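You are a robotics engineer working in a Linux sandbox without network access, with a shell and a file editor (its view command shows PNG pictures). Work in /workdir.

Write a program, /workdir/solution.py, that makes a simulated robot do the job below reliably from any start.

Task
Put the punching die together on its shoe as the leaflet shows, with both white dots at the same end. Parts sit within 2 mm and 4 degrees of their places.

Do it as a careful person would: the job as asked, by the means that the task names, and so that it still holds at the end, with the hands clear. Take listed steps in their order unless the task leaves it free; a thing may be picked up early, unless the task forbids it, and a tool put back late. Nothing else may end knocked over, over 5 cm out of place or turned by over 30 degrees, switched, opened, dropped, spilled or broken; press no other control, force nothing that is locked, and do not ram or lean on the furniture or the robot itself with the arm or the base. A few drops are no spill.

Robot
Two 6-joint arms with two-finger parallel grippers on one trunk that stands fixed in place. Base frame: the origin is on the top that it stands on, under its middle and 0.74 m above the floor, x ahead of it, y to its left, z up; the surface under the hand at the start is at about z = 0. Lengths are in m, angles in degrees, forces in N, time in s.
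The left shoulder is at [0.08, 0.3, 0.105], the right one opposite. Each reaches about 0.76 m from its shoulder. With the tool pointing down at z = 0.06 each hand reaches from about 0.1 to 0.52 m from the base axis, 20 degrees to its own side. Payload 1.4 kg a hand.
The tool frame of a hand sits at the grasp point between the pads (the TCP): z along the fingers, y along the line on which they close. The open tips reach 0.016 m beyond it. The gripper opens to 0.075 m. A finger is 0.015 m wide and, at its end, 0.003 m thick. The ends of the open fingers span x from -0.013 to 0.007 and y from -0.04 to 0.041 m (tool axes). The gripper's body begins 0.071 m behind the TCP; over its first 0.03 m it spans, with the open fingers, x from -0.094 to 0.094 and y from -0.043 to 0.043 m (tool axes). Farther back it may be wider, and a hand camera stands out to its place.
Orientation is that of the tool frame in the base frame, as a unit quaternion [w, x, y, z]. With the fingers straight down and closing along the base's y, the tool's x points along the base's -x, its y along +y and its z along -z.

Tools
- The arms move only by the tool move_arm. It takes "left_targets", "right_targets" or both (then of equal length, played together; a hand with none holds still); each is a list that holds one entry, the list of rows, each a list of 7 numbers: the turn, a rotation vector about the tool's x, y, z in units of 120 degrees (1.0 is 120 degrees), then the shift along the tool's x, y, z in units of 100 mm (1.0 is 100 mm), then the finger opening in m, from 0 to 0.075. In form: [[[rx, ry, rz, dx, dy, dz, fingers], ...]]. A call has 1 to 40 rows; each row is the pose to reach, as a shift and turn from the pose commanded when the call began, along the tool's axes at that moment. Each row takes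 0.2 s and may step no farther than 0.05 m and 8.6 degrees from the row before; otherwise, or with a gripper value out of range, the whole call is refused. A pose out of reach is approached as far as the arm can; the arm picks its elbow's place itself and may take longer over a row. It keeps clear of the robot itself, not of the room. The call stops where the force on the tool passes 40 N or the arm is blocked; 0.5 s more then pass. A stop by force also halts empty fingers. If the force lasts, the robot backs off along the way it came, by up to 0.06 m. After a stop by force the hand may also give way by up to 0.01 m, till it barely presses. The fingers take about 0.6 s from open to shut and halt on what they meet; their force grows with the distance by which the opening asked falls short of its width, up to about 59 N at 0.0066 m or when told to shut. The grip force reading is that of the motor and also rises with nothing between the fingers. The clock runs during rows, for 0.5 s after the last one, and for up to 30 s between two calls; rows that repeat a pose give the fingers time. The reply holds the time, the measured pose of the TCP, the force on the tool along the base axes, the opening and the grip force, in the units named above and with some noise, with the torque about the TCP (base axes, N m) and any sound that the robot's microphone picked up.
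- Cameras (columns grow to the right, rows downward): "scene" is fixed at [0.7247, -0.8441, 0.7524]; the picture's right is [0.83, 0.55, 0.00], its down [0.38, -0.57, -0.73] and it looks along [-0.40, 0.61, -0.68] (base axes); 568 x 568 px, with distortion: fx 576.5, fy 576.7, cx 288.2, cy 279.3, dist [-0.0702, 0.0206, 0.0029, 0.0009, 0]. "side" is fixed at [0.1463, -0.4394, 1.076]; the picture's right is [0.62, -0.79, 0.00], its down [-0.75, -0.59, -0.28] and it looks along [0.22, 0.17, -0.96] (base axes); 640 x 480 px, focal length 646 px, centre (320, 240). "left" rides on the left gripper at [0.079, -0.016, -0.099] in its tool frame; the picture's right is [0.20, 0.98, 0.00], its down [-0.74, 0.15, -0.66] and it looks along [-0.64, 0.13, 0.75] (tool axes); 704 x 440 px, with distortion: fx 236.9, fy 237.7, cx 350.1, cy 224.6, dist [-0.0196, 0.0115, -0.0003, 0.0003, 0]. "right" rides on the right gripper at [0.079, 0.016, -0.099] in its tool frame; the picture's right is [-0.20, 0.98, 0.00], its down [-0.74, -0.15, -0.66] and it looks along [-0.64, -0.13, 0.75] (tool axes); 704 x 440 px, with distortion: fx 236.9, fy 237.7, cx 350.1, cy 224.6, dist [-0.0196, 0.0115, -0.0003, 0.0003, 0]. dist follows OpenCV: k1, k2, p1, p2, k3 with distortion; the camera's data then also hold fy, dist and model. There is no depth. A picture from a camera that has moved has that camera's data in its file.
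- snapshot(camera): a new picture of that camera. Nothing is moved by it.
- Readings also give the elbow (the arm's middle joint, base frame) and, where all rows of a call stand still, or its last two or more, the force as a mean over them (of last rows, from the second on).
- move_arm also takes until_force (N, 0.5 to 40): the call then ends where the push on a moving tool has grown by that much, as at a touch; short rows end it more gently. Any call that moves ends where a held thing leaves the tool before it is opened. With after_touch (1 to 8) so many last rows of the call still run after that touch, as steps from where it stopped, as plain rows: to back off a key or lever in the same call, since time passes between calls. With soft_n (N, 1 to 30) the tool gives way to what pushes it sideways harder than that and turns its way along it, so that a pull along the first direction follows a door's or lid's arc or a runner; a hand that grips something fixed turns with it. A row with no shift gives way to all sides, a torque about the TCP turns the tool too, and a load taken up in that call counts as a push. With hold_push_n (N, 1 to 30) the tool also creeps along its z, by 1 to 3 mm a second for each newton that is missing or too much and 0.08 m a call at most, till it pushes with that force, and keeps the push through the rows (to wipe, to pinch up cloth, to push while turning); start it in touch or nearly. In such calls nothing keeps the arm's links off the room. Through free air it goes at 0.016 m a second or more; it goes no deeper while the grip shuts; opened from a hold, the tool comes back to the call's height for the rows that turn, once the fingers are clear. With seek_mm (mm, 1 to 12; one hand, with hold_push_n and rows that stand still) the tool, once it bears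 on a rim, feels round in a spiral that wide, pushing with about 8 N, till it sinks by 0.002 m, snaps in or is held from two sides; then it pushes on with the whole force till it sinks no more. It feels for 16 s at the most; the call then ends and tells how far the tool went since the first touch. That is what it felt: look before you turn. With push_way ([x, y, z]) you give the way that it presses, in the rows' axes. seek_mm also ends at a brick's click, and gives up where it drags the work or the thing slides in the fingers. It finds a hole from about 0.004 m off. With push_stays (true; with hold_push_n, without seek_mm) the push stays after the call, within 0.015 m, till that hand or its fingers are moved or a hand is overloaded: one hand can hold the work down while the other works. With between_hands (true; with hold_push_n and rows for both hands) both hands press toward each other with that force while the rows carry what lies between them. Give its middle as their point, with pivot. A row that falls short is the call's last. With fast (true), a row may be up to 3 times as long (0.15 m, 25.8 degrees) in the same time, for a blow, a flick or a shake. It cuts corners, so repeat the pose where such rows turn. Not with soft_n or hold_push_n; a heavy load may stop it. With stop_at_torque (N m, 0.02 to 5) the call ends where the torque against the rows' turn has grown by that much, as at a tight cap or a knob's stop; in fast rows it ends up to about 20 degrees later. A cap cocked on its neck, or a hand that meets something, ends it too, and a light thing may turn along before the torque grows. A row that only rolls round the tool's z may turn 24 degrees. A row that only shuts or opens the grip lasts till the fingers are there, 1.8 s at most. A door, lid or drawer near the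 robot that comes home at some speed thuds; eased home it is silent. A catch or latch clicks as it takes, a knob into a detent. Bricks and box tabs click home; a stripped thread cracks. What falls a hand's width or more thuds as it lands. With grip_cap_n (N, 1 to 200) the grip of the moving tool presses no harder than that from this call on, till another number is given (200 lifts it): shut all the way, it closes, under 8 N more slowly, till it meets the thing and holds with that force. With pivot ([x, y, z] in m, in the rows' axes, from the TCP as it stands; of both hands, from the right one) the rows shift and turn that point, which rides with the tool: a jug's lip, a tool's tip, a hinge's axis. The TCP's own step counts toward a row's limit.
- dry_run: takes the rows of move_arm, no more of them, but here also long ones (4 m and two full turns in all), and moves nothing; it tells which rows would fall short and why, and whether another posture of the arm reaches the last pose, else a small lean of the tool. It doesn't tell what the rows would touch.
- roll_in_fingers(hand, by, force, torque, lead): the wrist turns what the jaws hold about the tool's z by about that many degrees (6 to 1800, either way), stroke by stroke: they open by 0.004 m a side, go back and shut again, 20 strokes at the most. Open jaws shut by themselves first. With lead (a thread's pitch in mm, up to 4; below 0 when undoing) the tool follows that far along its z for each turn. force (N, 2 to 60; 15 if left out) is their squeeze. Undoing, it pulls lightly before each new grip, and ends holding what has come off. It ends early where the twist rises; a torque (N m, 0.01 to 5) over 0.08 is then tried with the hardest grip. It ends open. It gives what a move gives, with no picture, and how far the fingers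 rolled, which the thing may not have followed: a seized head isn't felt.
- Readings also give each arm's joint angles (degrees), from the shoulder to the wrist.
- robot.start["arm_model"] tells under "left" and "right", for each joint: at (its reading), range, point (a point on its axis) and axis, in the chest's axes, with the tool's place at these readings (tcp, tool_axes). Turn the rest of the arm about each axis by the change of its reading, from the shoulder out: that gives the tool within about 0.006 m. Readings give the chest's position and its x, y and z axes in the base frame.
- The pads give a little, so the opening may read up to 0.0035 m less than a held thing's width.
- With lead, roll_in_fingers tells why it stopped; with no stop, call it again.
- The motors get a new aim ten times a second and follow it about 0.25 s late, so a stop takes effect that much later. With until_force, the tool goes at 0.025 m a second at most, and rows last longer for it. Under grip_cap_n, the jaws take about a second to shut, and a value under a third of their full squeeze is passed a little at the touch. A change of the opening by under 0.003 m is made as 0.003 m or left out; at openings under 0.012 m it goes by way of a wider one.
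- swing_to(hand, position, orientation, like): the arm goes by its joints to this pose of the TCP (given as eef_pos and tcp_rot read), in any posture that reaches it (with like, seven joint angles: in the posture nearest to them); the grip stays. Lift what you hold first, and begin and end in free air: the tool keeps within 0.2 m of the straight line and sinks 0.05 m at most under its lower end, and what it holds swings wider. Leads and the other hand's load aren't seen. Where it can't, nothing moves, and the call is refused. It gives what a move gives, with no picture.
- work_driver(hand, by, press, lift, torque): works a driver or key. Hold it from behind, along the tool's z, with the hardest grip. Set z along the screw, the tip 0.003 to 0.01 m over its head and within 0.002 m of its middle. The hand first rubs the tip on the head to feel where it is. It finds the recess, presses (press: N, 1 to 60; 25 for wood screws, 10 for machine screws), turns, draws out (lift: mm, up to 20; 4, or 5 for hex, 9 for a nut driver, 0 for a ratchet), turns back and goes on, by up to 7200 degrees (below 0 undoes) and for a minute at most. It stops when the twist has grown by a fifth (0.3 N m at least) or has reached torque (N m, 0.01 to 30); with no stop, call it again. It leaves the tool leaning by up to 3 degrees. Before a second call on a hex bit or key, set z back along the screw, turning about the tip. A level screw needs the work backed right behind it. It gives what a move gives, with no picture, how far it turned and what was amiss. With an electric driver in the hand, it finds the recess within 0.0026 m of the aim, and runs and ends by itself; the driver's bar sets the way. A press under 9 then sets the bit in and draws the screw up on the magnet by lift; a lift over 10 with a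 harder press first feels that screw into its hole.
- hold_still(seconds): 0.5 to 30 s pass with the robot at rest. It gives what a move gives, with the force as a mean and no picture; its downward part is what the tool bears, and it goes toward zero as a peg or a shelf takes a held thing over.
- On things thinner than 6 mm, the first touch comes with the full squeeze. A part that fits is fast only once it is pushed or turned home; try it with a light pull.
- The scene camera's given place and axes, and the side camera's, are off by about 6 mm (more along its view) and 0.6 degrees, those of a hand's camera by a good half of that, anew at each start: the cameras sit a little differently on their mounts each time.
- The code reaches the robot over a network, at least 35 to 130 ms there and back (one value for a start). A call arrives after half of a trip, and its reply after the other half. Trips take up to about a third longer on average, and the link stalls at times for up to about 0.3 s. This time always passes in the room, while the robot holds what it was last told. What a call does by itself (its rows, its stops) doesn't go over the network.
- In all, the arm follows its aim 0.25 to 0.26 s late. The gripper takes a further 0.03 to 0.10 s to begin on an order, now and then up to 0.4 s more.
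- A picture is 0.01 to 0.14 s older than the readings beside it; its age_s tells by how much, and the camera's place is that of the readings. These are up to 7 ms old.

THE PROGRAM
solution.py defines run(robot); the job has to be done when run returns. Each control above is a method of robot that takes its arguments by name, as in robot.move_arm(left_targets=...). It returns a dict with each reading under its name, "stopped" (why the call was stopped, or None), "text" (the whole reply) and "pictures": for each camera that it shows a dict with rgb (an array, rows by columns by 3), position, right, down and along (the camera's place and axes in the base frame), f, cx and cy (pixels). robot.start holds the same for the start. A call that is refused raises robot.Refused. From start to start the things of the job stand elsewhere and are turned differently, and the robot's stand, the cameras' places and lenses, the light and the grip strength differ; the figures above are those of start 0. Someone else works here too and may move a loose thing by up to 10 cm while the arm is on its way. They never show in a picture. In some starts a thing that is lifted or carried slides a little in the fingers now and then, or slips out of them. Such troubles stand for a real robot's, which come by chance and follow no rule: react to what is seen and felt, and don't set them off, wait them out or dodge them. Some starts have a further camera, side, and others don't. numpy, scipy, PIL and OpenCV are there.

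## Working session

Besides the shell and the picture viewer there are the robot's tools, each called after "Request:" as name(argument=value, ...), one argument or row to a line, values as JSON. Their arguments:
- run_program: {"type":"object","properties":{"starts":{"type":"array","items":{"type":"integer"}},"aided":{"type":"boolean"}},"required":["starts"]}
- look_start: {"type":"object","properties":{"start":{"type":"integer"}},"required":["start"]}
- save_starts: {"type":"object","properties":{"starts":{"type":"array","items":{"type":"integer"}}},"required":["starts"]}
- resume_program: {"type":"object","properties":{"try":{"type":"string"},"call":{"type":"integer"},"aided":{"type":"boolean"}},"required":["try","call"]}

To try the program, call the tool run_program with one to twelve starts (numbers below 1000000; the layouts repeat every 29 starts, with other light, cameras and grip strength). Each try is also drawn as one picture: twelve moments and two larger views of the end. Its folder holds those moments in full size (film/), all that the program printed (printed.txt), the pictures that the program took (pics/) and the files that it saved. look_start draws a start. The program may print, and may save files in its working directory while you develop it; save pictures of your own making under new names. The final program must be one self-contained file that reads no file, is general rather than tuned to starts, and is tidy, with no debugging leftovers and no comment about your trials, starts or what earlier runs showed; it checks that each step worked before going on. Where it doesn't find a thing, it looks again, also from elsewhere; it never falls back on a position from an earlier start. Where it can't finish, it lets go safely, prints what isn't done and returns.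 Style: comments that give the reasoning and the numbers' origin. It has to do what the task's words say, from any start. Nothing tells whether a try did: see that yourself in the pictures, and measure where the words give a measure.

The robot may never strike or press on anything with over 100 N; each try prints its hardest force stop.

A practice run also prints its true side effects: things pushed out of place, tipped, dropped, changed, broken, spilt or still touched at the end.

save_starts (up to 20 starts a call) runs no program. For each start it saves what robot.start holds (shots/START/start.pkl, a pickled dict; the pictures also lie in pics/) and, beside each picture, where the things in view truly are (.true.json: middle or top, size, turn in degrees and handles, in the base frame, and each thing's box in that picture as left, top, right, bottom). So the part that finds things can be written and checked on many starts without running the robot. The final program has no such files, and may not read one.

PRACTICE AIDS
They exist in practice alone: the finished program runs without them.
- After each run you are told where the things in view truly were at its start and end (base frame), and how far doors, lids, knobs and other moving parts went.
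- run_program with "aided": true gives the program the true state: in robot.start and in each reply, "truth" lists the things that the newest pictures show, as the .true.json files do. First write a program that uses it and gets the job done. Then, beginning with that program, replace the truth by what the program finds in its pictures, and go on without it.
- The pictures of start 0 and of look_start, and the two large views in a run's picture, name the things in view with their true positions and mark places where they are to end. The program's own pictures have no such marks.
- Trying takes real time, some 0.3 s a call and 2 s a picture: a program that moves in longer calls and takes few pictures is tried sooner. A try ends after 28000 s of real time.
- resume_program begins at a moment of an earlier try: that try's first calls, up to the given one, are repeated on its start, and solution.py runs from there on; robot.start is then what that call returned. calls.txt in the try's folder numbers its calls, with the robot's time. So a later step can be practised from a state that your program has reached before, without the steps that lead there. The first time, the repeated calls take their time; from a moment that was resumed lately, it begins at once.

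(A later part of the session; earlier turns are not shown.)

```bash
cd /workdir && cat src/60_fit.py src/65_find.py
```

```text
# ---------------------------------------------------------------------------
# Measuring a thing's pose by laying its model's edges on those in pictures.
# ---------------------------------------------------------------------------

LIGHT = ((np.arange(256) / 255) ** GAMMA).astype(np.float32)
# Brightness and two colour differences; these count extra, since the wood's grain hardly shows in them.
CHANNELS = np.array([[0.33, 0.34, 0.33], [1.2, -1.2, 0], [0, 1, -1]], np.float32).T
EDGE_STEP = 2.0  # pixels between the points at which an edge is looked for
FAINT_EDGE = 3.0  # grey levels per pixel: about the strongest of the wood's grain


def spaced_along(starts, ends, step):
    """Evenly spaced points on a chain of straight pieces, with their directions."""
    lengths = norm(ends - starts)
    before = np.r_[0, np.cumsum(lengths)]
    at = np.arange(step / 2, before[-1], step)
    piece = np.searchsorted(before, at) - 1
    along = unit(ends - starts)[piece]
    return starts[piece] + along * (at - before[piece])[:, None], along


def visible_edges(thing, picture, others):
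    """Points and directions of the thing's edges that nothing known hides from the picture."""
    eye = apply(inverse(thing.pose), picture.eye)
    pixel = norm(eye - [0, 0, thing.kind.height / 2]) / picture.focal[0]
    step = max(EDGE_STEP * pixel, thing.kind.radius / 30)
    chains = [solid.edges(eye) for solid in thing.kind.solids]
    chains += [(rim, np.roll(rim, -1, 0)) for rim in thing.kind.rims if eye[2] > rim[0, 2]]
    pieces = [spaced_along(*chain, step) for chain in chains]
    owner = np.concatenate([np.full(len(piece[0]), i) for i, piece in enumerate(pieces)])
    points, along = map(np.vstack, zip(*pieces))
    seen = np.ones(len(points), bool)
    for i, solid in enumerate(thing.kind.solids):
        seen &= (owner == i) | ~solid.hides(eye, points, -0.1 * MM - 1.2 * MM * (owner.max() >= len(thing.kind.solids)))
    points, along = apply(thing.pose, points[seen]), along[seen] @ thing.pose[:3, :3].T
    seen = picture.inside(picture.project(points), 6)
    # An edge within a pixel or two of something in front of it cannot be told from that thing's.
    seen &= ~picture.gripper.hides(picture.eye, points, 0.8 * MM)
    nearer = points + unit(picture.eye - points) * 3 * pixel
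    for other in others:
        offset = other.pose[:3, 3] - picture.eye
        aside = norm(np.cross(offset, unit(thing.pose[:3, 3] - picture.eye)))
        if other is not thing and aside < other.kind.size + thing.kind.size:
            seen &= ~other.hides(picture.eye, nearer, pixel)
    return points[seen], along[seen]


def edge_frames(picture, points, along):
    pixels = picture.project(points)
    way = unit(picture.project(points + along * 1e-4) - pixels)
    return pixels, way, way[:, ::-1] * [1, -1]


def nearest_edges(picture, points, along, reach):
    """For each point the picture's edge beside it: pixel, normal and strength.

    Blur acts on the light itself, so the edge is placed in linear light and not in grey levels.
    """
    pixels, way, normal = edge_frames(picture, points, along)
    offsets = np.arange(-reach - 2, reach + 2.01, 0.5)
    grid = (pixels[:, None, None] + normal[:, None, None] * offsets[:, None, None]
            + way[:, None, None] * np.array([-1, 0, 1])[:, None])
    light = picture.sample(cv2.LUT(picture.rgb, LIGHT), grid.reshape(len(points), -1, 2))
    light = light.reshape(len(points), -1, 3, 3).mean(2)
    grey_per_light = 255 / GAMMA * (light.mean(1, keepdims=True) + 0.003) ** (1 / GAMMA - 1)
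    slope = norm(gaussian_filter1d((light * grey_per_light) @ CHANNELS, 1.2, axis=1, order=1)) * 2
    peak = np.zeros(slope.shape, bool)
    peak[:, 4:-4] = (slope[:, 4:-4] >= slope[:, 3:-5]) & (slope[:, 4:-4] > slope[:, 5:-3])
    best = np.clip(np.argmax(slope * peak * np.exp(-(offsets / reach) ** 2), 1), 1, len(offsets) - 2)
    before, top, after = (slope[np.arange(len(points)), best + i] for i in (-1, 0, 1))
    found = offsets[best] + np.clip(0.25 * (before - after) / np.minimum(before - 2 * top + after, -1e-6), -0.5, 0.5)
    return pixels + normal * found[:, None], normal, top * peak[np.arange(len(points)), best]


def best_shift(picture, points, along, reach):
    """The shift in whole pixels at which the picture's slopes run most nearly across the edges."""
    points, along = points[::1 + len(points) // 150], along[::1 + len(points) // 150]
    pixels, way, normal = edge_frames(picture, points, along)
    smooth = cv2.GaussianBlur(picture.rgb.astype(np.float32) @ CHANNELS, (0, 0), 0.8)
    shifts = np.array(list(itertools.product(range(-reach, reach + 1), repeat=2)))
    by_x, by_y = (picture.sample(cv2.Sobel(smooth, -1, *order, scale=1 / 8), pixels + shifts[:, None])
                  for order in ((1, 0), (0, 1)))
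    across, lengthwise = (norm(by_x * v[:, :1] + by_y * v[:, 1:]) for v in (normal.astype(np.float32), way.astype(np.float32)))
    return shifts[((across - lengthwise) / (across + lengthwise + 5)).mean(1).argmax()]


class Fit:
    """Moves things as one rigid body until their edges lie on those in the pictures.

    spread tells how far the body may be off: turns, then shifts, in the axes of the anchor.
    With search (pixels) the first picture is searched that far before the fine steps.
    Afterwards: move (to be applied to the poses), support (the share of the visible edges
    that the pictures bear out), count (of edge points) and doubt (what is left of spread).
    """

    def __init__(self, things, pictures, spread, others=(), anchor=None, search=0, reaches=(4, 2.5, 1.5)):
        self.anchor = things[0].pose if anchor is None else anchor
        self.spread = np.r_[np.maximum(spread, 1e-6), 0.2]  # the last: outlines seem up to 0.2 pixels wider or narrower
        self.x, self.doubt = np.zeros(7), self.spread
        self.support, self.count = 0.0, 0
        for stage, reach in enumerate((search,) * (search > 0) + tuple(reaches)):
            moved = [Thing(thing.kind, self.move @ thing.pose) for thing in things]
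            around = moved + [other for other in others if other not in things]
            views = []
            for picture in pictures:
                points, along = map(np.vstack, zip(*(visible_edges(thing, picture, around) for thing in moved)))
                if len(points) < 6:
                    continue
                if search and not stage:
                    pixels, _, normal = edge_frames(picture, points, along)
                    found = pixels + best_shift(picture, points, along, reach), normal, np.full(len(points), 20.0)
                    views = [(picture, apply(inverse(self.move), points), *found, np.zeros(len(points)))]
                    break
                found = nearest_edges(picture, points, along, reach)
                middle = picture.project(moved[0].pose[:3, 3] + UP * moved[0].kind.height / 2)
                outward = np.sign(((found[0] - middle) * found[1]).sum(1))
                views.append((picture, apply(inverse(self.move), points), *found, outward))
            if not views:
                self.support, self.count = 0.0, 0
                return
            self.settle(views, max(reach / 4, 0.35))

    @property
    def move(self):
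        return self.move_by(self.x)

    def move_by(self, x):
        return self.anchor @ twist(x[:6]) @ inverse(self.anchor)

    def misses(self, views, x):
        move = self.move_by(x)
        return np.concatenate([((picture.project(apply(move, points)) - pixels) * normal).sum(1) + outward * x[6]
                               for picture, points, pixels, normal, _, outward in views])

    def settle(self, views, tolerance):
        strength = np.concatenate([view[4] for view in views])
        trust = strength ** 2 / (strength ** 2 + (2 * FAINT_EDGE) ** 2)
        misses = self.misses(views, self.x)
        slopes = np.array([self.misses(views, self.x + nudge) - misses for nudge in np.eye(7) * 1e-6]).T * 1e6
        for _ in range(4):
            # Neighbouring points err alike, so each counts as if it were good to 0.7 pixels only.
            weight = trust / (1 + (misses / tolerance) ** 2) / 0.7 ** 2
            matrix = slopes.T @ (slopes * weight[:, None]) + np.diag(self.spread ** -2)
            step = -np.linalg.solve(matrix, slopes.T @ (weight * misses) + self.x / self.spread ** 2)
            self.x, misses = self.x + step, misses + slopes @ step
        self.doubt = np.sqrt(np.diag(np.linalg.inv(matrix)))
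        self.support, self.count = np.mean(trust / (1 + (misses / 0.8) ** 4)), len(misses)


def best_fit(thing, poses, picture, spread, others, anchor=None, **how):
    """Fits the thing from each of these poses; gives the best support and the pose that goes with it."""
    others = [other for other in others if other is not thing]
    fits = [Fit([Thing(thing.kind, pose)], [picture], spread, others, anchor, **how) for pose in poses]
    best = int(np.argmax([fit.support for fit in fits]))
    trace("fit", f"best {best} of {len(fits)}", thing, fits[best])
    return fits[best].support, fits[best].move @ poses[best]


def spread_of(shift_mm, height_mm=0.0, yaw_deg=0.0, lean_deg=0.0):
    return np.r_[lean_deg * DEG, lean_deg * DEG, yaw_deg * DEG, shift_mm * MM, shift_mm * MM, height_mm * MM]


# ---------------------------------------------------------------------------
# Finding things. The pictures are laid over each other at the height of a
# kind's top, where only that kind is sharp. Patches of its colour and size
# are then tried against the pictures' edges.
# ---------------------------------------------------------------------------

# Tints beside the wood, with their spreads, as read off the parts' tops in many pictures.
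STEEL = (-0.1, -0.13, -0.23), (0.45, 0.05, 0.08)
BLACK = (-1.05, -0.15, -0.30), (0.3, 0.05, 0.08)
TINTS = {
    LEAFLET: ((0.3, -0.15, -0.25), (0.3, 0.05, 0.08)),
    SHOE: ((-0.58, -0.19, -0.33), (0.25, 0.04, 0.07)),
    STRIPPER: ((-0.38, -0.36, -0.48), (0.3, 0.08, 0.1)),
    TOP_PLATE: ((0.15, -0.14, -0.24), (0.35, 0.05, 0.07)),
    PILLAR: STEEL, SMALL_BUTTON: STEEL, LARGE_BUTTON: STEEL, SMALL_PUNCH: BLACK, LARGE_PUNCH: BLACK,
    COLLAR: ((-0.5, 0.17, 0.36), (0.35, 0.07, 0.16)),
    RED_SPRING: ((-0.4, 0.55, -0.13), (0.35, 0.2, 0.15)),
    YELLOW_SPRING: ((-0.1, 0.06, 0.65), (0.35, 0.06, 0.25)),
}
PILLAR_IN_RACK = 4 * MM  # the rack's holes end this far over the bench
SURE = 0.2  # the least score of a find: its edge support times the root of its colour share; real parts reach 0.35 to 0.7


def clear_views(pictures, thing, others, count):
    """The pictures that show the thing's top largest."""
    top = thing.pose[:3, 3] + UP * thing.kind.height / 2
    marks = np.vstack([top, apply(thing.pose, thing.kind.points[::1 + len(thing.kind.points) // 8])])
    worth = []
    for picture in pictures:
        seen = picture.inside(picture.project(marks), 6) & ~picture.gripper.hides(picture.eye, marks, 2 * MM)
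        for other in others:
            if other is not thing and other.kind.size > 0.1:
                seen &= ~other.hides(picture.eye, marks, -3 * MM)
        worth.append(seen.mean() ** 2 * abs(picture.eye[2] - top[2]) / norm(top - picture.eye) ** 3)
    return [pictures[i] for i in np.argsort(worth)[::-1][:count] if worth[i] > 0.1 * max(worth)]


def dot_contrast(thing, pictures):
    """How much lighter the white dot's place is than the same place at the other end."""
    places = apply(thing.pose, DOTS[thing.kind] * np.array([[1, 1, 1], [-1, -1, 1]]))
    levels = []
    for picture in pictures:
        pixels = picture.project(places)
        seen = picture.inside(pixels, 2) & ~picture.gripper.hides(picture.eye, places, 2 * MM)
        levels.append(np.where(seen, picture.sample(picture.tints_beside_wood(), pixels[None])[0, :, 0], np.nan))
    plain = TINTS[thing.kind][0][0]
    here, there = (np.median(seen[seen == seen]) if (seen == seen).any() else None for seen in np.reshape(levels, (-1, 2)).T)
    if here is None or there is None:  # a dot is lighter than its plate by 0.8 or so
        return 0.0 if here is there else here - plain - 0.4 if there is None else plain + 0.4 - there
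    return here - there


class Sweep:
    CELL, COARSE = 2 * MM, 5

    def __init__(self, pictures, low, high):
        self.pictures, self.low = pictures, np.array(low, float)
        counts = np.ceil((np.array(high) - self.low) / (self.CELL * self.COARSE)).astype(int)
        self.shape = tuple(counts * self.COARSE)
        self.knots = self.spot(np.moveaxis(np.indices(counts), 0, -1) * self.COARSE + (self.COARSE - 1) / 2)
        self.tints = [picture.tints_beside_wood() for picture in pictures]
        self.clear = [picture.clear_of_gripper().astype(np.float32) for picture in pictures]

    def spot(self, cells):
        return self.low + np.asarray(cells) * self.CELL

    def views(self, images, z):
        """Each image as it falls on the level z, and how much its picture can tell there."""
        knots = np.dstack([self.knots, np.full(self.knots.shape[:2], z)])
        for picture, image, clear in zip(self.pictures, images, self.clear):
            pixels = picture.project(knots)
            if picture.eye[2] > z + 0.01 and picture.inside(pixels).any():
                size = (picture.eye[2] - z) / norm(knots - picture.eye) ** 3
                pixels, size = (cv2.resize(a.astype(np.float32), self.shape[::-1]) for a in (pixels, size ** 1.5))
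                yield picture.sample(image, pixels), size * (picture.sample(clear, pixels) > 0.99)

    def share(self, tint, z):
        """For each cell of the level z, the share of the pictures that show that tint there."""
        mean, spread = np.float32(tint)
        alike = [np.exp(-0.25 * (((image - mean) / spread) ** 2 @ np.ones(3, np.float32))) for image in self.tints]
        total, weights = np.zeros((2,) + self.shape, np.float32)
        for view, weight in self.views(alike, z):
            total += view * weight
            weights += weight
        return total / (weights + 0.3)

    def seen_against_wood(self, levels):
        """For each level, the cells that some picture shows in front of bare wood: they are empty."""
        woods = [cv2.erode(picture.wood(), np.ones((3, 3))) for picture in self.pictures]
        return [np.any([(view > 0.99) & (weight > 0.3) for view, weight in self.views(woods, z)], 0) for z in levels]

    @staticmethod
    def peaks(score, count, apart):
        score = score.copy()
        for _ in range(count):
            cell = np.unravel_index(score.argmax(), score.shape)
            if score[cell] < 0.1:
                return
            yield cell
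            cv2.circle(score, (int(cell[1]), int(cell[0])), int(apart), 0, -1)

    def round_guesses(self, kind, foot, free):
        radius = norm(np.moveaxis(np.indices((25, 25)), 0, -1) - 12) * self.CELL
        bore = norm(kind.rims[0][0, :2]) if kind.rims else -1
        top = (radius > bore) & (radius < kind.radius - 0.5 * MM)
        around = (radius > kind.radius + 3 * MM) & (radius < kind.radius + 9 * MM)
        score = cv2.filter2D(self.share(TINTS[kind], foot + kind.height), -1, top / top.sum() - around / around.sum()) * free
        return [(standing(*self.spot(cell), z=foot), score[cell]) for cell in self.peaks(score, 5, 8)]

    def flat_guesses(self, layers, free, turn):
        """layers: (share, low corner, high corner, width of a border that lacks the tint), in the kind's frame."""
        offsets = (np.moveaxis(np.indices((125, 125)), 0, -1) - 62) * 2 * self.CELL
        yaws = np.arange(0, turn, 5 * DEG)
        scores = np.zeros((len(yaws),) + free[::2, ::2].shape, np.float32)
        for share, low, high, border in layers:
            share = cv2.blur(share, (3, 3))[::2, ::2]
            for score, yaw in zip(scores, yaws):
                local = offsets @ spin(2, yaw)[:2, :2]
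                outside = np.maximum(low - local, local - high).max(-1)
                on, beside = outside < 0, (outside > 2 * MM) & (outside < border)
                score += cv2.filter2D(share, -1, on / on.sum() - beside / beside.sum()) / len(layers)
        best = scores.max(0) * free[::2, ::2]
        return [(standing(*self.spot(np.multiply(cell, 2)), yaws[scores[:, cell[0], cell[1]].argmax()]), best[cell])
                for cell in self.peaks(best, 3, 6)]

    def guesses(self, kind, others, foot):
        cells = self.spot(np.moveaxis(np.indices(self.shape)[:, ::2, ::2], 0, -1))
        points = np.dstack([cells, np.full(cells.shape[:2], 5 * MM)])
        free = np.ones(cells.shape[:2], np.float32)
        for other in others:
            if {kind, other.kind} != {PILLAR, RACK}:
                free *= other.distance(points) > 4 * MM
        free = cv2.resize(free, self.shape[::-1], interpolation=cv2.INTER_NEAREST)
        if kind.round:
            return self.round_guesses(kind, foot, free)
        if kind is RACK:
            # It hardly differs from the bench in colour, but the pillars stand in its first two holes.
            pillars = [other.pose[:2, 3] for other in others if other.kind is PILLAR]
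            first = RACK.rims[0].mean(0)[0]
            return [(standing(*a, np.arctan2(*(b - a)[::-1])) @ shift(-first), 0.5) for a, b in itertools.permutations(pillars, 2)]
        if kind is LEAFLET:
            # A level cut through the sloping sheet is a strip, and the higher the farther back.
            front, back = LEAFLET_FACE[0], LEAFLET_FACE[2]
            cuts = [front + (back - front) * z / back[2] for z in (0.0, 0.07, 0.14)]
            return self.flat_guesses([(self.share(TINTS[kind], z), np.array([-0.21, y]), np.array([0.21, y + 0.025]), 0.025)
                                      for _, y, z in cuts], free, 2 * np.pi)
        plate = kind.solids[0]
        return self.flat_guesses([(self.share(TINTS[kind], plate.high[2]), plate.low[:2], plate.high[:2], 0.014)], free, np.pi)

    def candidates(self, kind, others):
        """Things of that kind which the pictures may show, each with its score."""
        found = []
        for pose, colour in self.guesses(kind, others, PILLAR_IN_RACK if kind is PILLAR else 0.0):
            thing = Thing(kind, pose)
            views = clear_views(self.pictures, thing, others, 5)
            reaches = (10, 6, 4, 2.5) if kind is LEAFLET else (5, 3, 1.5)
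            fit = Fit([thing], views, spread_of(4 if kind.round else 8, yaw_deg=0 if kind.round else 3), others, reaches=reaches)
            thing.pose = fit.move @ thing.pose
            if kind in DOTS:
                if dot_contrast(thing, views[:3]) < 0:
                    thing.pose = thing.pose @ spin(2, np.pi)
                fit = Fit([thing], views, spread_of(3, yaw_deg=2), others, reaches=(3, 1.5))
                thing.pose = fit.move @ thing.pose
            found.append((fit.support * np.sqrt(colour), thing))
        return found

    def find(self, kinds, others):
        """One thing for each entry of kinds, as far as they are found. Large ones first: they hide small ones."""
        things = []
        flat = [[kind] for kind in kinds if not kind.round and kind is not RACK]
        for group in flat + [[kind for kind in kinds if kind.round], [RACK] * (RACK in kinds)]:
            found = [one for kind in dict.fromkeys(group) for one in self.candidates(kind, others + things)]
            for score, thing in sorted(found, key=lambda one: -one[0]):
                taken = any(other.kind.round and norm(other.pose[:2, 3] - thing.pose[:2, 3]) < 0.018 for other in others + things)
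                if score > SURE and thing.kind in group and not (taken and thing.kind.round):
                    group.remove(thing.kind)
                    things.append(thing)
                    if thing.kind is LEAFLET:
                        others = others + [Thing(EASEL, thing.pose)]
        return things
```

```bash
cd /workdir && cat src/70_plan.py
```

```text
# ---------------------------------------------------------------------------
# Planning: which hand takes a part, from where, and by which way.
# ---------------------------------------------------------------------------

PITCHES, HEADINGS = np.arange(-25, 66, 5) * DEG, np.arange(0, 360, 10) * DEG

# The width that is gripped, and the fingertips' height over the part's foot (mm): low on flat parts,
# and on the others high enough to stay over whatever the part goes into.
GRIPS = {SMALL_BUTTON: (21.8, 20.5), LARGE_BUTTON: (27.6, 20.5), PILLAR: (15.9, 84), COLLAR: (28, 3), STRIPPER: (36, 2),
         RED_SPRING: (20, 12), YELLOW_SPRING: (26, 12), SMALL_PUNCH: (18, 37.5), LARGE_PUNCH: (24, 37.5), TOP_PLATE: (20, 23)}
TAKE_ROOM, RELEASE_ROOM = 14 * MM, 8 * MM  # how much wider than the part the fingers open

# Balls (x, y, z, radius in mm) that fill a finger, y counted outward from its pad, and the rest of the gripper.
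FINGER_BALLS = np.array([(x, r, z, r) for z, r, xs in ((14.5, 1.5, (5.5, 2, -2)), (9, 2.2, (5, 0, -6)), (2, 3, (4, -4, -12)),
                                                       (-8, 4, (3, -5, -13, -21)), (-19, 6, (1, -10, -20, -30)),
                                                       (-33, 9, (-2, -20, -38)), (-53, 13, (-6, -28, -50))) for x in xs]) * MM
BODY_BALLS = np.array([(x, y, z, 12) for x in (-12, -33, -55, -76) for y in (-33, -11, 11, 33) for z in (-75, -103)]
                      + [(-44, 0, -130, 34), (-44, 0, -166, 36), (25, 0, -120, 14), (55, 0, -118, 16)]) * MM
CAMERA_BALL = np.array([86, 17, -107, 15]) * MM
# The wrist's motors and the forearm: link, place on it and radius.
LINK_BALLS = [(3, (0.04, 0, 0.074), 0.04), (3, (0.07, 0, 0.074), 0.04), (3, (0, 0, 0), 0.05)] + [
    (2, (-0.06, 0, z), 0.04) for z in (0.06, 0.12, 0.18)]

TRUNK = Kind("trunk", [rod(130, 0, 75), rod(70, 75, 900)])
ARM_FOOT = Kind("arm's foot", [Box(0.08, 0.21, 0, 0.022), rod(80, 0, 75), rod(110, 75, 150)])
WALL = Kind("wall", [Box(1.6, 0.2, 0, 1.0)])
CLUTTER_HEIGHT = 0.08  # of what else stands on the bench: tins and cartons


def grasps(kind):
    """Tool poses in the part's frame, by pitch and heading."""
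    pitch, heading = np.meshgrid(PITCHES, HEADINGS, indexing="ij")
    under_pad = 4 * MM * np.cos(pitch) + 5 * MM * abs(np.sin(pitch))  # the fingertip's lower corner
    return tool_pose((GRIPS[kind][1] * MM + under_pad)[..., None] * UP, heading, pitch) @ shift(-PAD)


def hovering(tool, kind):
    """The pose from which a part is looked at and approached: fingertips 25 mm over it, and drawn back as they lean."""
    rise = 25 * MM + kind.height - GRIPS[kind][1] * MM
    back = -tool[..., :3, 2] * [1, 1, 0]
    return shift(rise * (UP + 0.7 * back)) @ tool


def same_when_turned(kind, costs):
    """Each heading's cost if the part may be turned in the ways that leave it as it was."""
    if kind.round:
        return np.broadcast_to(costs.min(-1, keepdims=True), costs.shape)
    return np.minimum(costs, np.roll(costs, len(HEADINGS) // 2, -1)) if kind is TOP_PLATE else costs


def within_range(q):
    return ((q > LOWEST) & (q < HIGHEST)).all(-1)


def posture_cost(q):
    """Low for a bent elbow and a wrist near its middle."""
    cost = (np.maximum(50 * DEG - q[..., 2], 0) / (25 * DEG)) ** 2 + (q[..., 4] / (45 * DEG)) ** 2 + (q[..., 5] / (120 * DEG)) ** 2
    return np.where(within_range(q), cost, np.inf)


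def pitch_cost():
    """At 10 degrees the fingertips stand right under the wrist, and the camera still looks well down."""
    return ((PITCHES[:, None] - 8 * DEG) / (25 * DEG)) ** 2


@functools.lru_cache(maxsize=None)
def surface_points(kind):
    """Points about a centimetre apart on a part's outside."""
    points = []
    for solid in kind.solids:
        low, high = solid.points.min(0), solid.points.max(0)
        levels = np.linspace(low[2], high[2], 2 + int((high[2] - low[2]) / 0.015))
        if isinstance(solid, Cylinder):
            points += [circle(solid.r, z, count=8) for z in levels]
        else:
            points.append(list(itertools.product(np.linspace(low[0], high[0], 17), (low[1], 0, high[1]), levels)))
    return np.vstack(points)


def robot_balls(arm, q, opening, loaded=False):
    """Centres (for each posture) and radii of balls that fill the gripper, the forearm and what it carries."""
    camera = CAMERA_BALL * [1, SIDE[arm.hand], 1, 1]
    fingers = [np.c_[centres, FINGER_BALLS[:, 3]] for centres in on_both_fingers(FINGER_BALLS[:, :3], opening)]
    balls = np.vstack(fingers + [BODY_BALLS, camera])
    if loaded:
        load = apply(arm.in_hand, surface_points(arm.held.kind))
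        balls = np.vstack([balls, np.c_[load, np.zeros(len(load))]])
    links = link_poses(arm.hand, q)
    centres = [apply(links[link], point)[..., None, :] for link, point, _ in LINK_BALLS]
    return (np.concatenate([apply(arm.pose_at(q), balls[:, :3])] + centres, -2),
            np.r_[balls[:, 3], [radius for _, _, radius in LINK_BALLS]])


class Bench:
    """What is known to stand on the bench, and how much room that leaves."""

    def __init__(self, arms):
        self.arms, self.things = arms, []
        self.fixed = [Thing(TRUNK, np.eye(4))] + [Thing(ARM_FOOT, standing(*arm_base(arm.hand)[:2])) for arm in arms]
        self.sweep = None

    def map_clutter(self, sweep):
        """Whatever is neither bare wood nor a known thing is kept clear of as well."""
        for thing in self.things:
            if thing.kind is LEAFLET:
                self.fixed += [Thing(EASEL, thing.pose), Thing(WALL, thing.pose @ shift(0, 0.26))]
        bare, *above = sweep.seen_against_wood((0.0, 0.025, 0.05))
        cells = np.dstack([sweep.spot(np.moveaxis(np.indices(sweep.shape), 0, -1)), np.full(sweep.shape, 5 * MM)])
        known = np.min([thing.distance(cells) for thing in self.things + self.fixed[:-1]], 0) < 0.025
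        # Slivers under 3 cm are what parts hide from the cameras, not things.
        clutter = cv2.morphologyEx((~(bare | np.any(above, 0) | known)).astype(np.uint8), cv2.MORPH_OPEN, np.ones((15, 15)))
        self.sweep = sweep
        self.to_clutter = cv2.distanceTransform(1 - clutter, cv2.DIST_L2, 3) * sweep.CELL

    def beside_clutter(self, points):
        cells = np.clip(((points[..., :2] - self.sweep.low) / self.sweep.CELL).astype(int), 0, np.array(self.sweep.shape) - 1)
        return self.to_clutter[cells[..., 0], cells[..., 1]]

    def room(self, arm, q, opening, loaded=False, ignore=(), also=()):
        """For each posture, the narrowest gap between the arm and anything else, up to 2 cm."""
        centres, radii = robot_balls(arm, q, opening, loaded)
        gaps = np.minimum(centres[..., 2] - radii, 0.02)
        if self.sweep:
            gaps = np.minimum(gaps, np.maximum(self.beside_clutter(centres), centres[..., 2] - CLUTTER_HEIGHT) - radii)
        radii = np.broadcast_to(radii, gaps.shape)
        for thing in [thing for thing in self.things if thing not in ignore and thing is not arm.held] + self.fixed + list(also):
            low, high = (pick(apply(thing.pose, thing.kind.points), 0) for pick in (np.min, np.max))
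            near = np.maximum(low - centres, centres - high).max(-1) < radii + 0.02
            if near.any():
                gaps[near] = np.minimum(gaps[near], thing.distance(centres[near]) - radii[near])
        gap = gaps.min(-1)
        # The arms' own links, as thick lines: those of the other arm, which is parked, and this one's upper arm.
        for other in self.arms:
            links = link_poses(other.hand, q if other is arm else other.parked)
            chain = [links[1][..., :3, 3], links[2][..., :3, 3]]
            if other is not arm:
                chain += [links[3][:3, 3], apply(links[3], (0.07, 0, 0.074)), apply(links[5], (0, 0, 0.08)), apply(links[5], WRIST_TO_TCP)]
            for start, end in zip(chain, chain[1:]):
                start, span = start[..., None, :], (end - start)[..., None, :]
                count = -3 if other is arm else None  # the forearm may lie along the upper arm
                offsets = centres[..., :count, :] - start
                along = np.clip((offsets * span).sum(-1) / (span * span).sum(-1), 0, 1)
                thickness = 0.04 if other is arm else 0.08
                gap = np.minimum(gap, (norm(offsets - along[..., None] * span) - radii[..., :count]).min(-1) - thickness)
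        return gap

    def costs(self, arm, kind, tools, opening, ignore=(), also=(), check=True):
        """The cost of each grasp, given the tool's poses from the lowest to the highest; infinite if it won't do."""
        q = arm.joints_at(np.array(tools))
        cost = posture_cost(q).max(0)
        if kind is STRIPPER:  # its flat sides have to lie on the pads
            cost[..., np.arange(len(HEADINGS)) % (len(HEADINGS) // 2) > 0] = np.inf
        if check and np.isfinite(cost).any():
            open_ = np.isfinite(cost)
            # The fingertips are meant to come within 2 mm of what is under them, so that height is judged apart.
            lowest = self.room(arm, q[0][open_], opening, ignore=ignore, also=also)
            raised = arm.joints_at(shift(5 * MM * UP) @ tools[0][open_])
            postures = np.concatenate([np.where(np.isnan(raised), q[1][open_], raised)[None], q[1:, open_]])
            gap = self.room(arm, postures, opening, ignore=ignore, also=also).min(0)
            cost[open_] += np.where((lowest > 0.5 * MM) & (gap > 2.5 * MM), np.maximum(7 * MM - gap, 0) / (2 * MM), np.inf)
        return cost

    def table_costs(self, arm, thing, pose=None, check=True):
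        """Costs of taking the thing from the bench or the rack, or of setting it down at that pose."""
        kind = thing.kind
        tool = (thing.pose if pose is None else pose)[..., None, None, :, :] @ grasps(kind)
        hover = hovering(tool, kind)
        tools = [tool, shift((hover - tool)[..., :3, 3] / 2) @ tool, hover] if check else [tool, hover]
        if kind is PILLAR:
            tools.append(shift(0.035 * UP) @ tool)
        there = [Thing(kind, pose)] if check and pose is not None else []
        return pitch_cost() + self.costs(arm, kind, tools, GRIPS[kind][0] * MM + TAKE_ROOM, [thing] * len(there), there, check)

    def seat_costs(self, arm, thing, seat):
        """Costs of fitting the thing, and for each grasp how far over its seat it has to be let go."""
        kind = thing.kind
        tool = seat.pose @ grasps(kind)
        top = seat.entry + seat.HOVER - seat.floor
        best, drop = np.full(tool.shape[:2], np.inf), np.zeros(tool.shape[:2])
        for low in np.array([0, 4, 8, 12, 16] if seat.guide is PILLAR else [0]) * MM:
            tools = [shift(height * UP) @ tool for height in np.linspace(low, top, 4)]
            # The fitting is where the pitch matters most; and a longer slide is a little worse.
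            cost = 2 * pitch_cost() + self.costs(arm, kind, tools, GRIPS[kind][0] * MM + RELEASE_ROOM, [thing]) + low / (10 * MM)
            drop[cost < best] = low
            best = np.minimum(best, cost)
        return best, drop

    def best_carry(self, kind, taking, leaving):
        """The cheapest (cost, arm, tool in the part's frame when taken, and when left, index of the latter)."""
        total = np.array([same_when_turned(kind, a) + b for a, b in zip(taking, leaving)])
        hand, pitch, heading = np.unravel_index(total.argmin(), total.shape)
        turns = range(len(HEADINGS)) if kind.round else (0, len(HEADINGS) // 2) if kind is TOP_PLATE else (0,)
        first = min(((heading + turn) % len(HEADINGS) for turn in turns), key=lambda i: taking[hand][pitch, i])
        return Carry(total.min(), self.arms[hand], grasps(kind)[pitch, first], grasps(kind)[pitch, heading], (hand, pitch, heading))

    def free_spots(self, thing):
        """Poses on bare bench, 3 cm apart, with room for the fingers all round the thing."""
        spots = np.array(list(itertools.product(np.arange(0.1, 0.6, 0.03), np.arange(-0.66, 0.67, 0.03))))
        reach = np.min([norm(spots - arm_base(arm.hand)[:2]) for arm in self.arms], 0)
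        spots = shift(np.c_[spots, np.zeros(len(spots))][(reach > 0.18) & (reach < 0.53)])
        yaws = HEADINGS[:1] if thing.kind.round else HEADINGS
        feet = apply(spots[:, None] @ spin(2, yaws), surface_points(thing.kind)[::2] * [1, 1, 0] + 5 * MM * UP)
        gap = np.min([other.distance(feet) for other in self.things + self.fixed if other is not thing]
                     + [self.beside_clutter(feet)], 0).min(-1)
        return spots[(gap > 0.025).any(1)], yaws, gap[(gap > 0.025).any(1)]

    def plan(self, thing, seat, begun=None, straight=True):
        """The next carry of the thing toward its seat: straight there, or to a spot from which that is easier.

        Of a carry that has been begun, the hand and its grasp are kept.
        """
        kind = thing.kind
        if begun:
            taking = np.full((len(self.arms), len(PITCHES), len(HEADINGS)), np.inf)
            taking[begun.index] = 0
        else:
            taking = [self.table_costs(arm, thing) for arm in self.arms]
        fitting, drops = zip(*(self.seat_costs(arm, thing, seat) for arm in self.arms))
        best = self.best_carry(kind, taking, fitting)
        best.drop = np.array(drops)[best.index]
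        if not straight:
            best.cost = np.inf
        relay_cost = 3 + np.min(taking) + np.min(fitting)  # a carry more is worth about 30 degrees of pitch at the seat
        if best.cost <= relay_cost + 1 or not np.isfinite(relay_cost):
            return best
        # Spots are ranked by the arms' reach alone, which is quick, and only the first ones checked for room.
        spots, yaws, gap = self.free_spots(thing)
        there = np.array([self.table_costs(arm, Thing(TOP_PLATE if kind is STRIPPER else kind, None), spots, False) for arm in self.arms], np.float32)
        legs = [np.array([same_when_turned(kind, cost) for cost in ends], np.float32)[:, None] for ends in (taking, fitting)]
        arrive, leave = (np.array([(np.roll(there, -turn, -1) + leg).min((0, 2, 3)) for turn in range(len(yaws))]).T for leg in legs)
        nearer = 20 + 20 * norm(spots[:, :2, 3] - seat.pose[:2, 3])[:, None]  # where even that takes a further carry
        rank = np.where(gap > 0.025, arrive + np.minimum(leave, nearer) + np.maximum(0.05 - gap, 0) / 0.02, np.inf)
        for _ in range(16):
            spot, turn = np.unravel_index(rank.argmin(), rank.shape)
            if not rank[spot, turn] + 3 < best.cost:
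                break
            pose = spots[spot] @ spin(2, yaws[turn])
            there = [self.table_costs(arm, thing, pose) for arm in self.arms]
            relay = self.best_carry(kind, taking, there)
            relay.cost += 3 + min(self.best_carry(kind, there, fitting).cost, nearer[spot, 0]) + max(0.05 - gap[spot, turn], 0) / 0.02
            relay.spot = pose
            best = min(best, relay, key=lambda carry: carry.cost)
            rank[spot] = np.inf
        return best

    def way_to(self, arm, goal):
        """Postures that lead to the goal with room to spare: lifted at the shoulder as far as it takes."""
        def lifted(q, angle):
            return np.clip(q + np.array([0, -1, 0, 1, 0, 0]) * angle * DEG, LOWEST, np.maximum(HIGHEST, q))

        def folded(q):
            return np.r_[q[0], FOLDED[1:4], q[4:] / 2]

        ways = [[lifted(arm.q, a), lifted(goal, b)] for a, b in sorted(itertools.product((0, 6, 13, 22, 34), repeat=2), key=sum)]
        ways += [[lifted(arm.q, a), folded(arm.q), folded(goal), lifted(goal, b)] for a in (6, 22) for b in (6, 22)]
        best, widest = None, 0
        for way in ways:
            corners = np.array([arm.q] + way + [goal])
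            q = np.vstack([np.linspace(a, b, 2 + int(abs(b - a).max() / (1.5 * DEG))) for a, b in zip(corners, corners[1:])])
            gap = self.room(arm, q, arm.width if arm.held else max(arm.width, arm.opening), arm.held is not None)
            # Near its ends a way cannot have more room than they have; from there on it wants 15 mm.
            tips = arm.pose_at(q)[:, :3, 3]
            wanted = np.minimum(15 * MM, np.minimum(*(max(gap[end] - MM, -0.02) + norm(tips - tips[end]) / 8 for end in (0, -1))))
            spare = (gap - wanted).min() + 10 * MM
            if spare > widest:
                best, widest = corners[1:], spare
            if spare >= 10 * MM:
                break
        if best is None:
            raise Trouble(f"no free way for the {arm.hand} arm")
        return [q for q, before in zip(best, [arm.q] + list(best)) if abs(q - before).max() > 1e-6] or [goal]


class Carry:
    def __init__(self, cost, arm, taken, left, index):
        self.cost, self.arm, self.taken, self.left, self.index = cost, arm, taken, left, index
        self.spot = None  # where the part is set down on the bench, if it does not go to its seat
        self.drop = 0.0


class Seat:
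    """A part's place on the shoe, and the entrances through which its foot has to find its way there."""
    HOVER = 15 * MM

    def __init__(self, shoe, kind, x, floor, *entrances):
        self.shoe, self.kind, self.x, self.floor = shoe, kind, x * MM, floor * MM
        self.entrances = [(height * MM, guide) for height, guide in entrances]
        self.entry, self.guide = self.entrances[0]
        self.thing = None  # the part that has been fitted here
        self.feet = np.array([rim.mean(0) * [1, 0, 0] for rim in kind.rims[:2]] or [np.zeros(3)])  # where it has to enter

    @property
    def pose(self):
        return self.shoe.pose @ shift(self.x, 0, self.floor)


# The leaflet's steps in their order: part, place along the shoe, height of its foot when seated, and the
# height and owner of each entrance (mm). The small button, the red spring and the small punch go at the dot's end.
STEPS = [
    (SMALL_BUTTON, -25, 5, (24, SHOE)), (LARGE_BUTTON, 25, 5, (24, SHOE)),
    (PILLAR, -74, 5, (24, SHOE)), (PILLAR, 74, 5, (24, SHOE)),
    (COLLAR, -74, 24, (117, PILLAR)), (COLLAR, 74, 24, (117, PILLAR)),
    (STRIPPER, 0, 38, (117, PILLAR)),
    (RED_SPRING, -25, 46, (49, STRIPPER)), (YELLOW_SPRING, 25, 46, (49, STRIPPER)),
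    (SMALL_PUNCH, -25, 38, (74, RED_SPRING), (46, STRIPPER)), (LARGE_PUNCH, 25, 38, (74, YELLOW_SPRING), (46, STRIPPER)),
    (TOP_PLATE, 0, 84, (117, PILLAR)),
]
```

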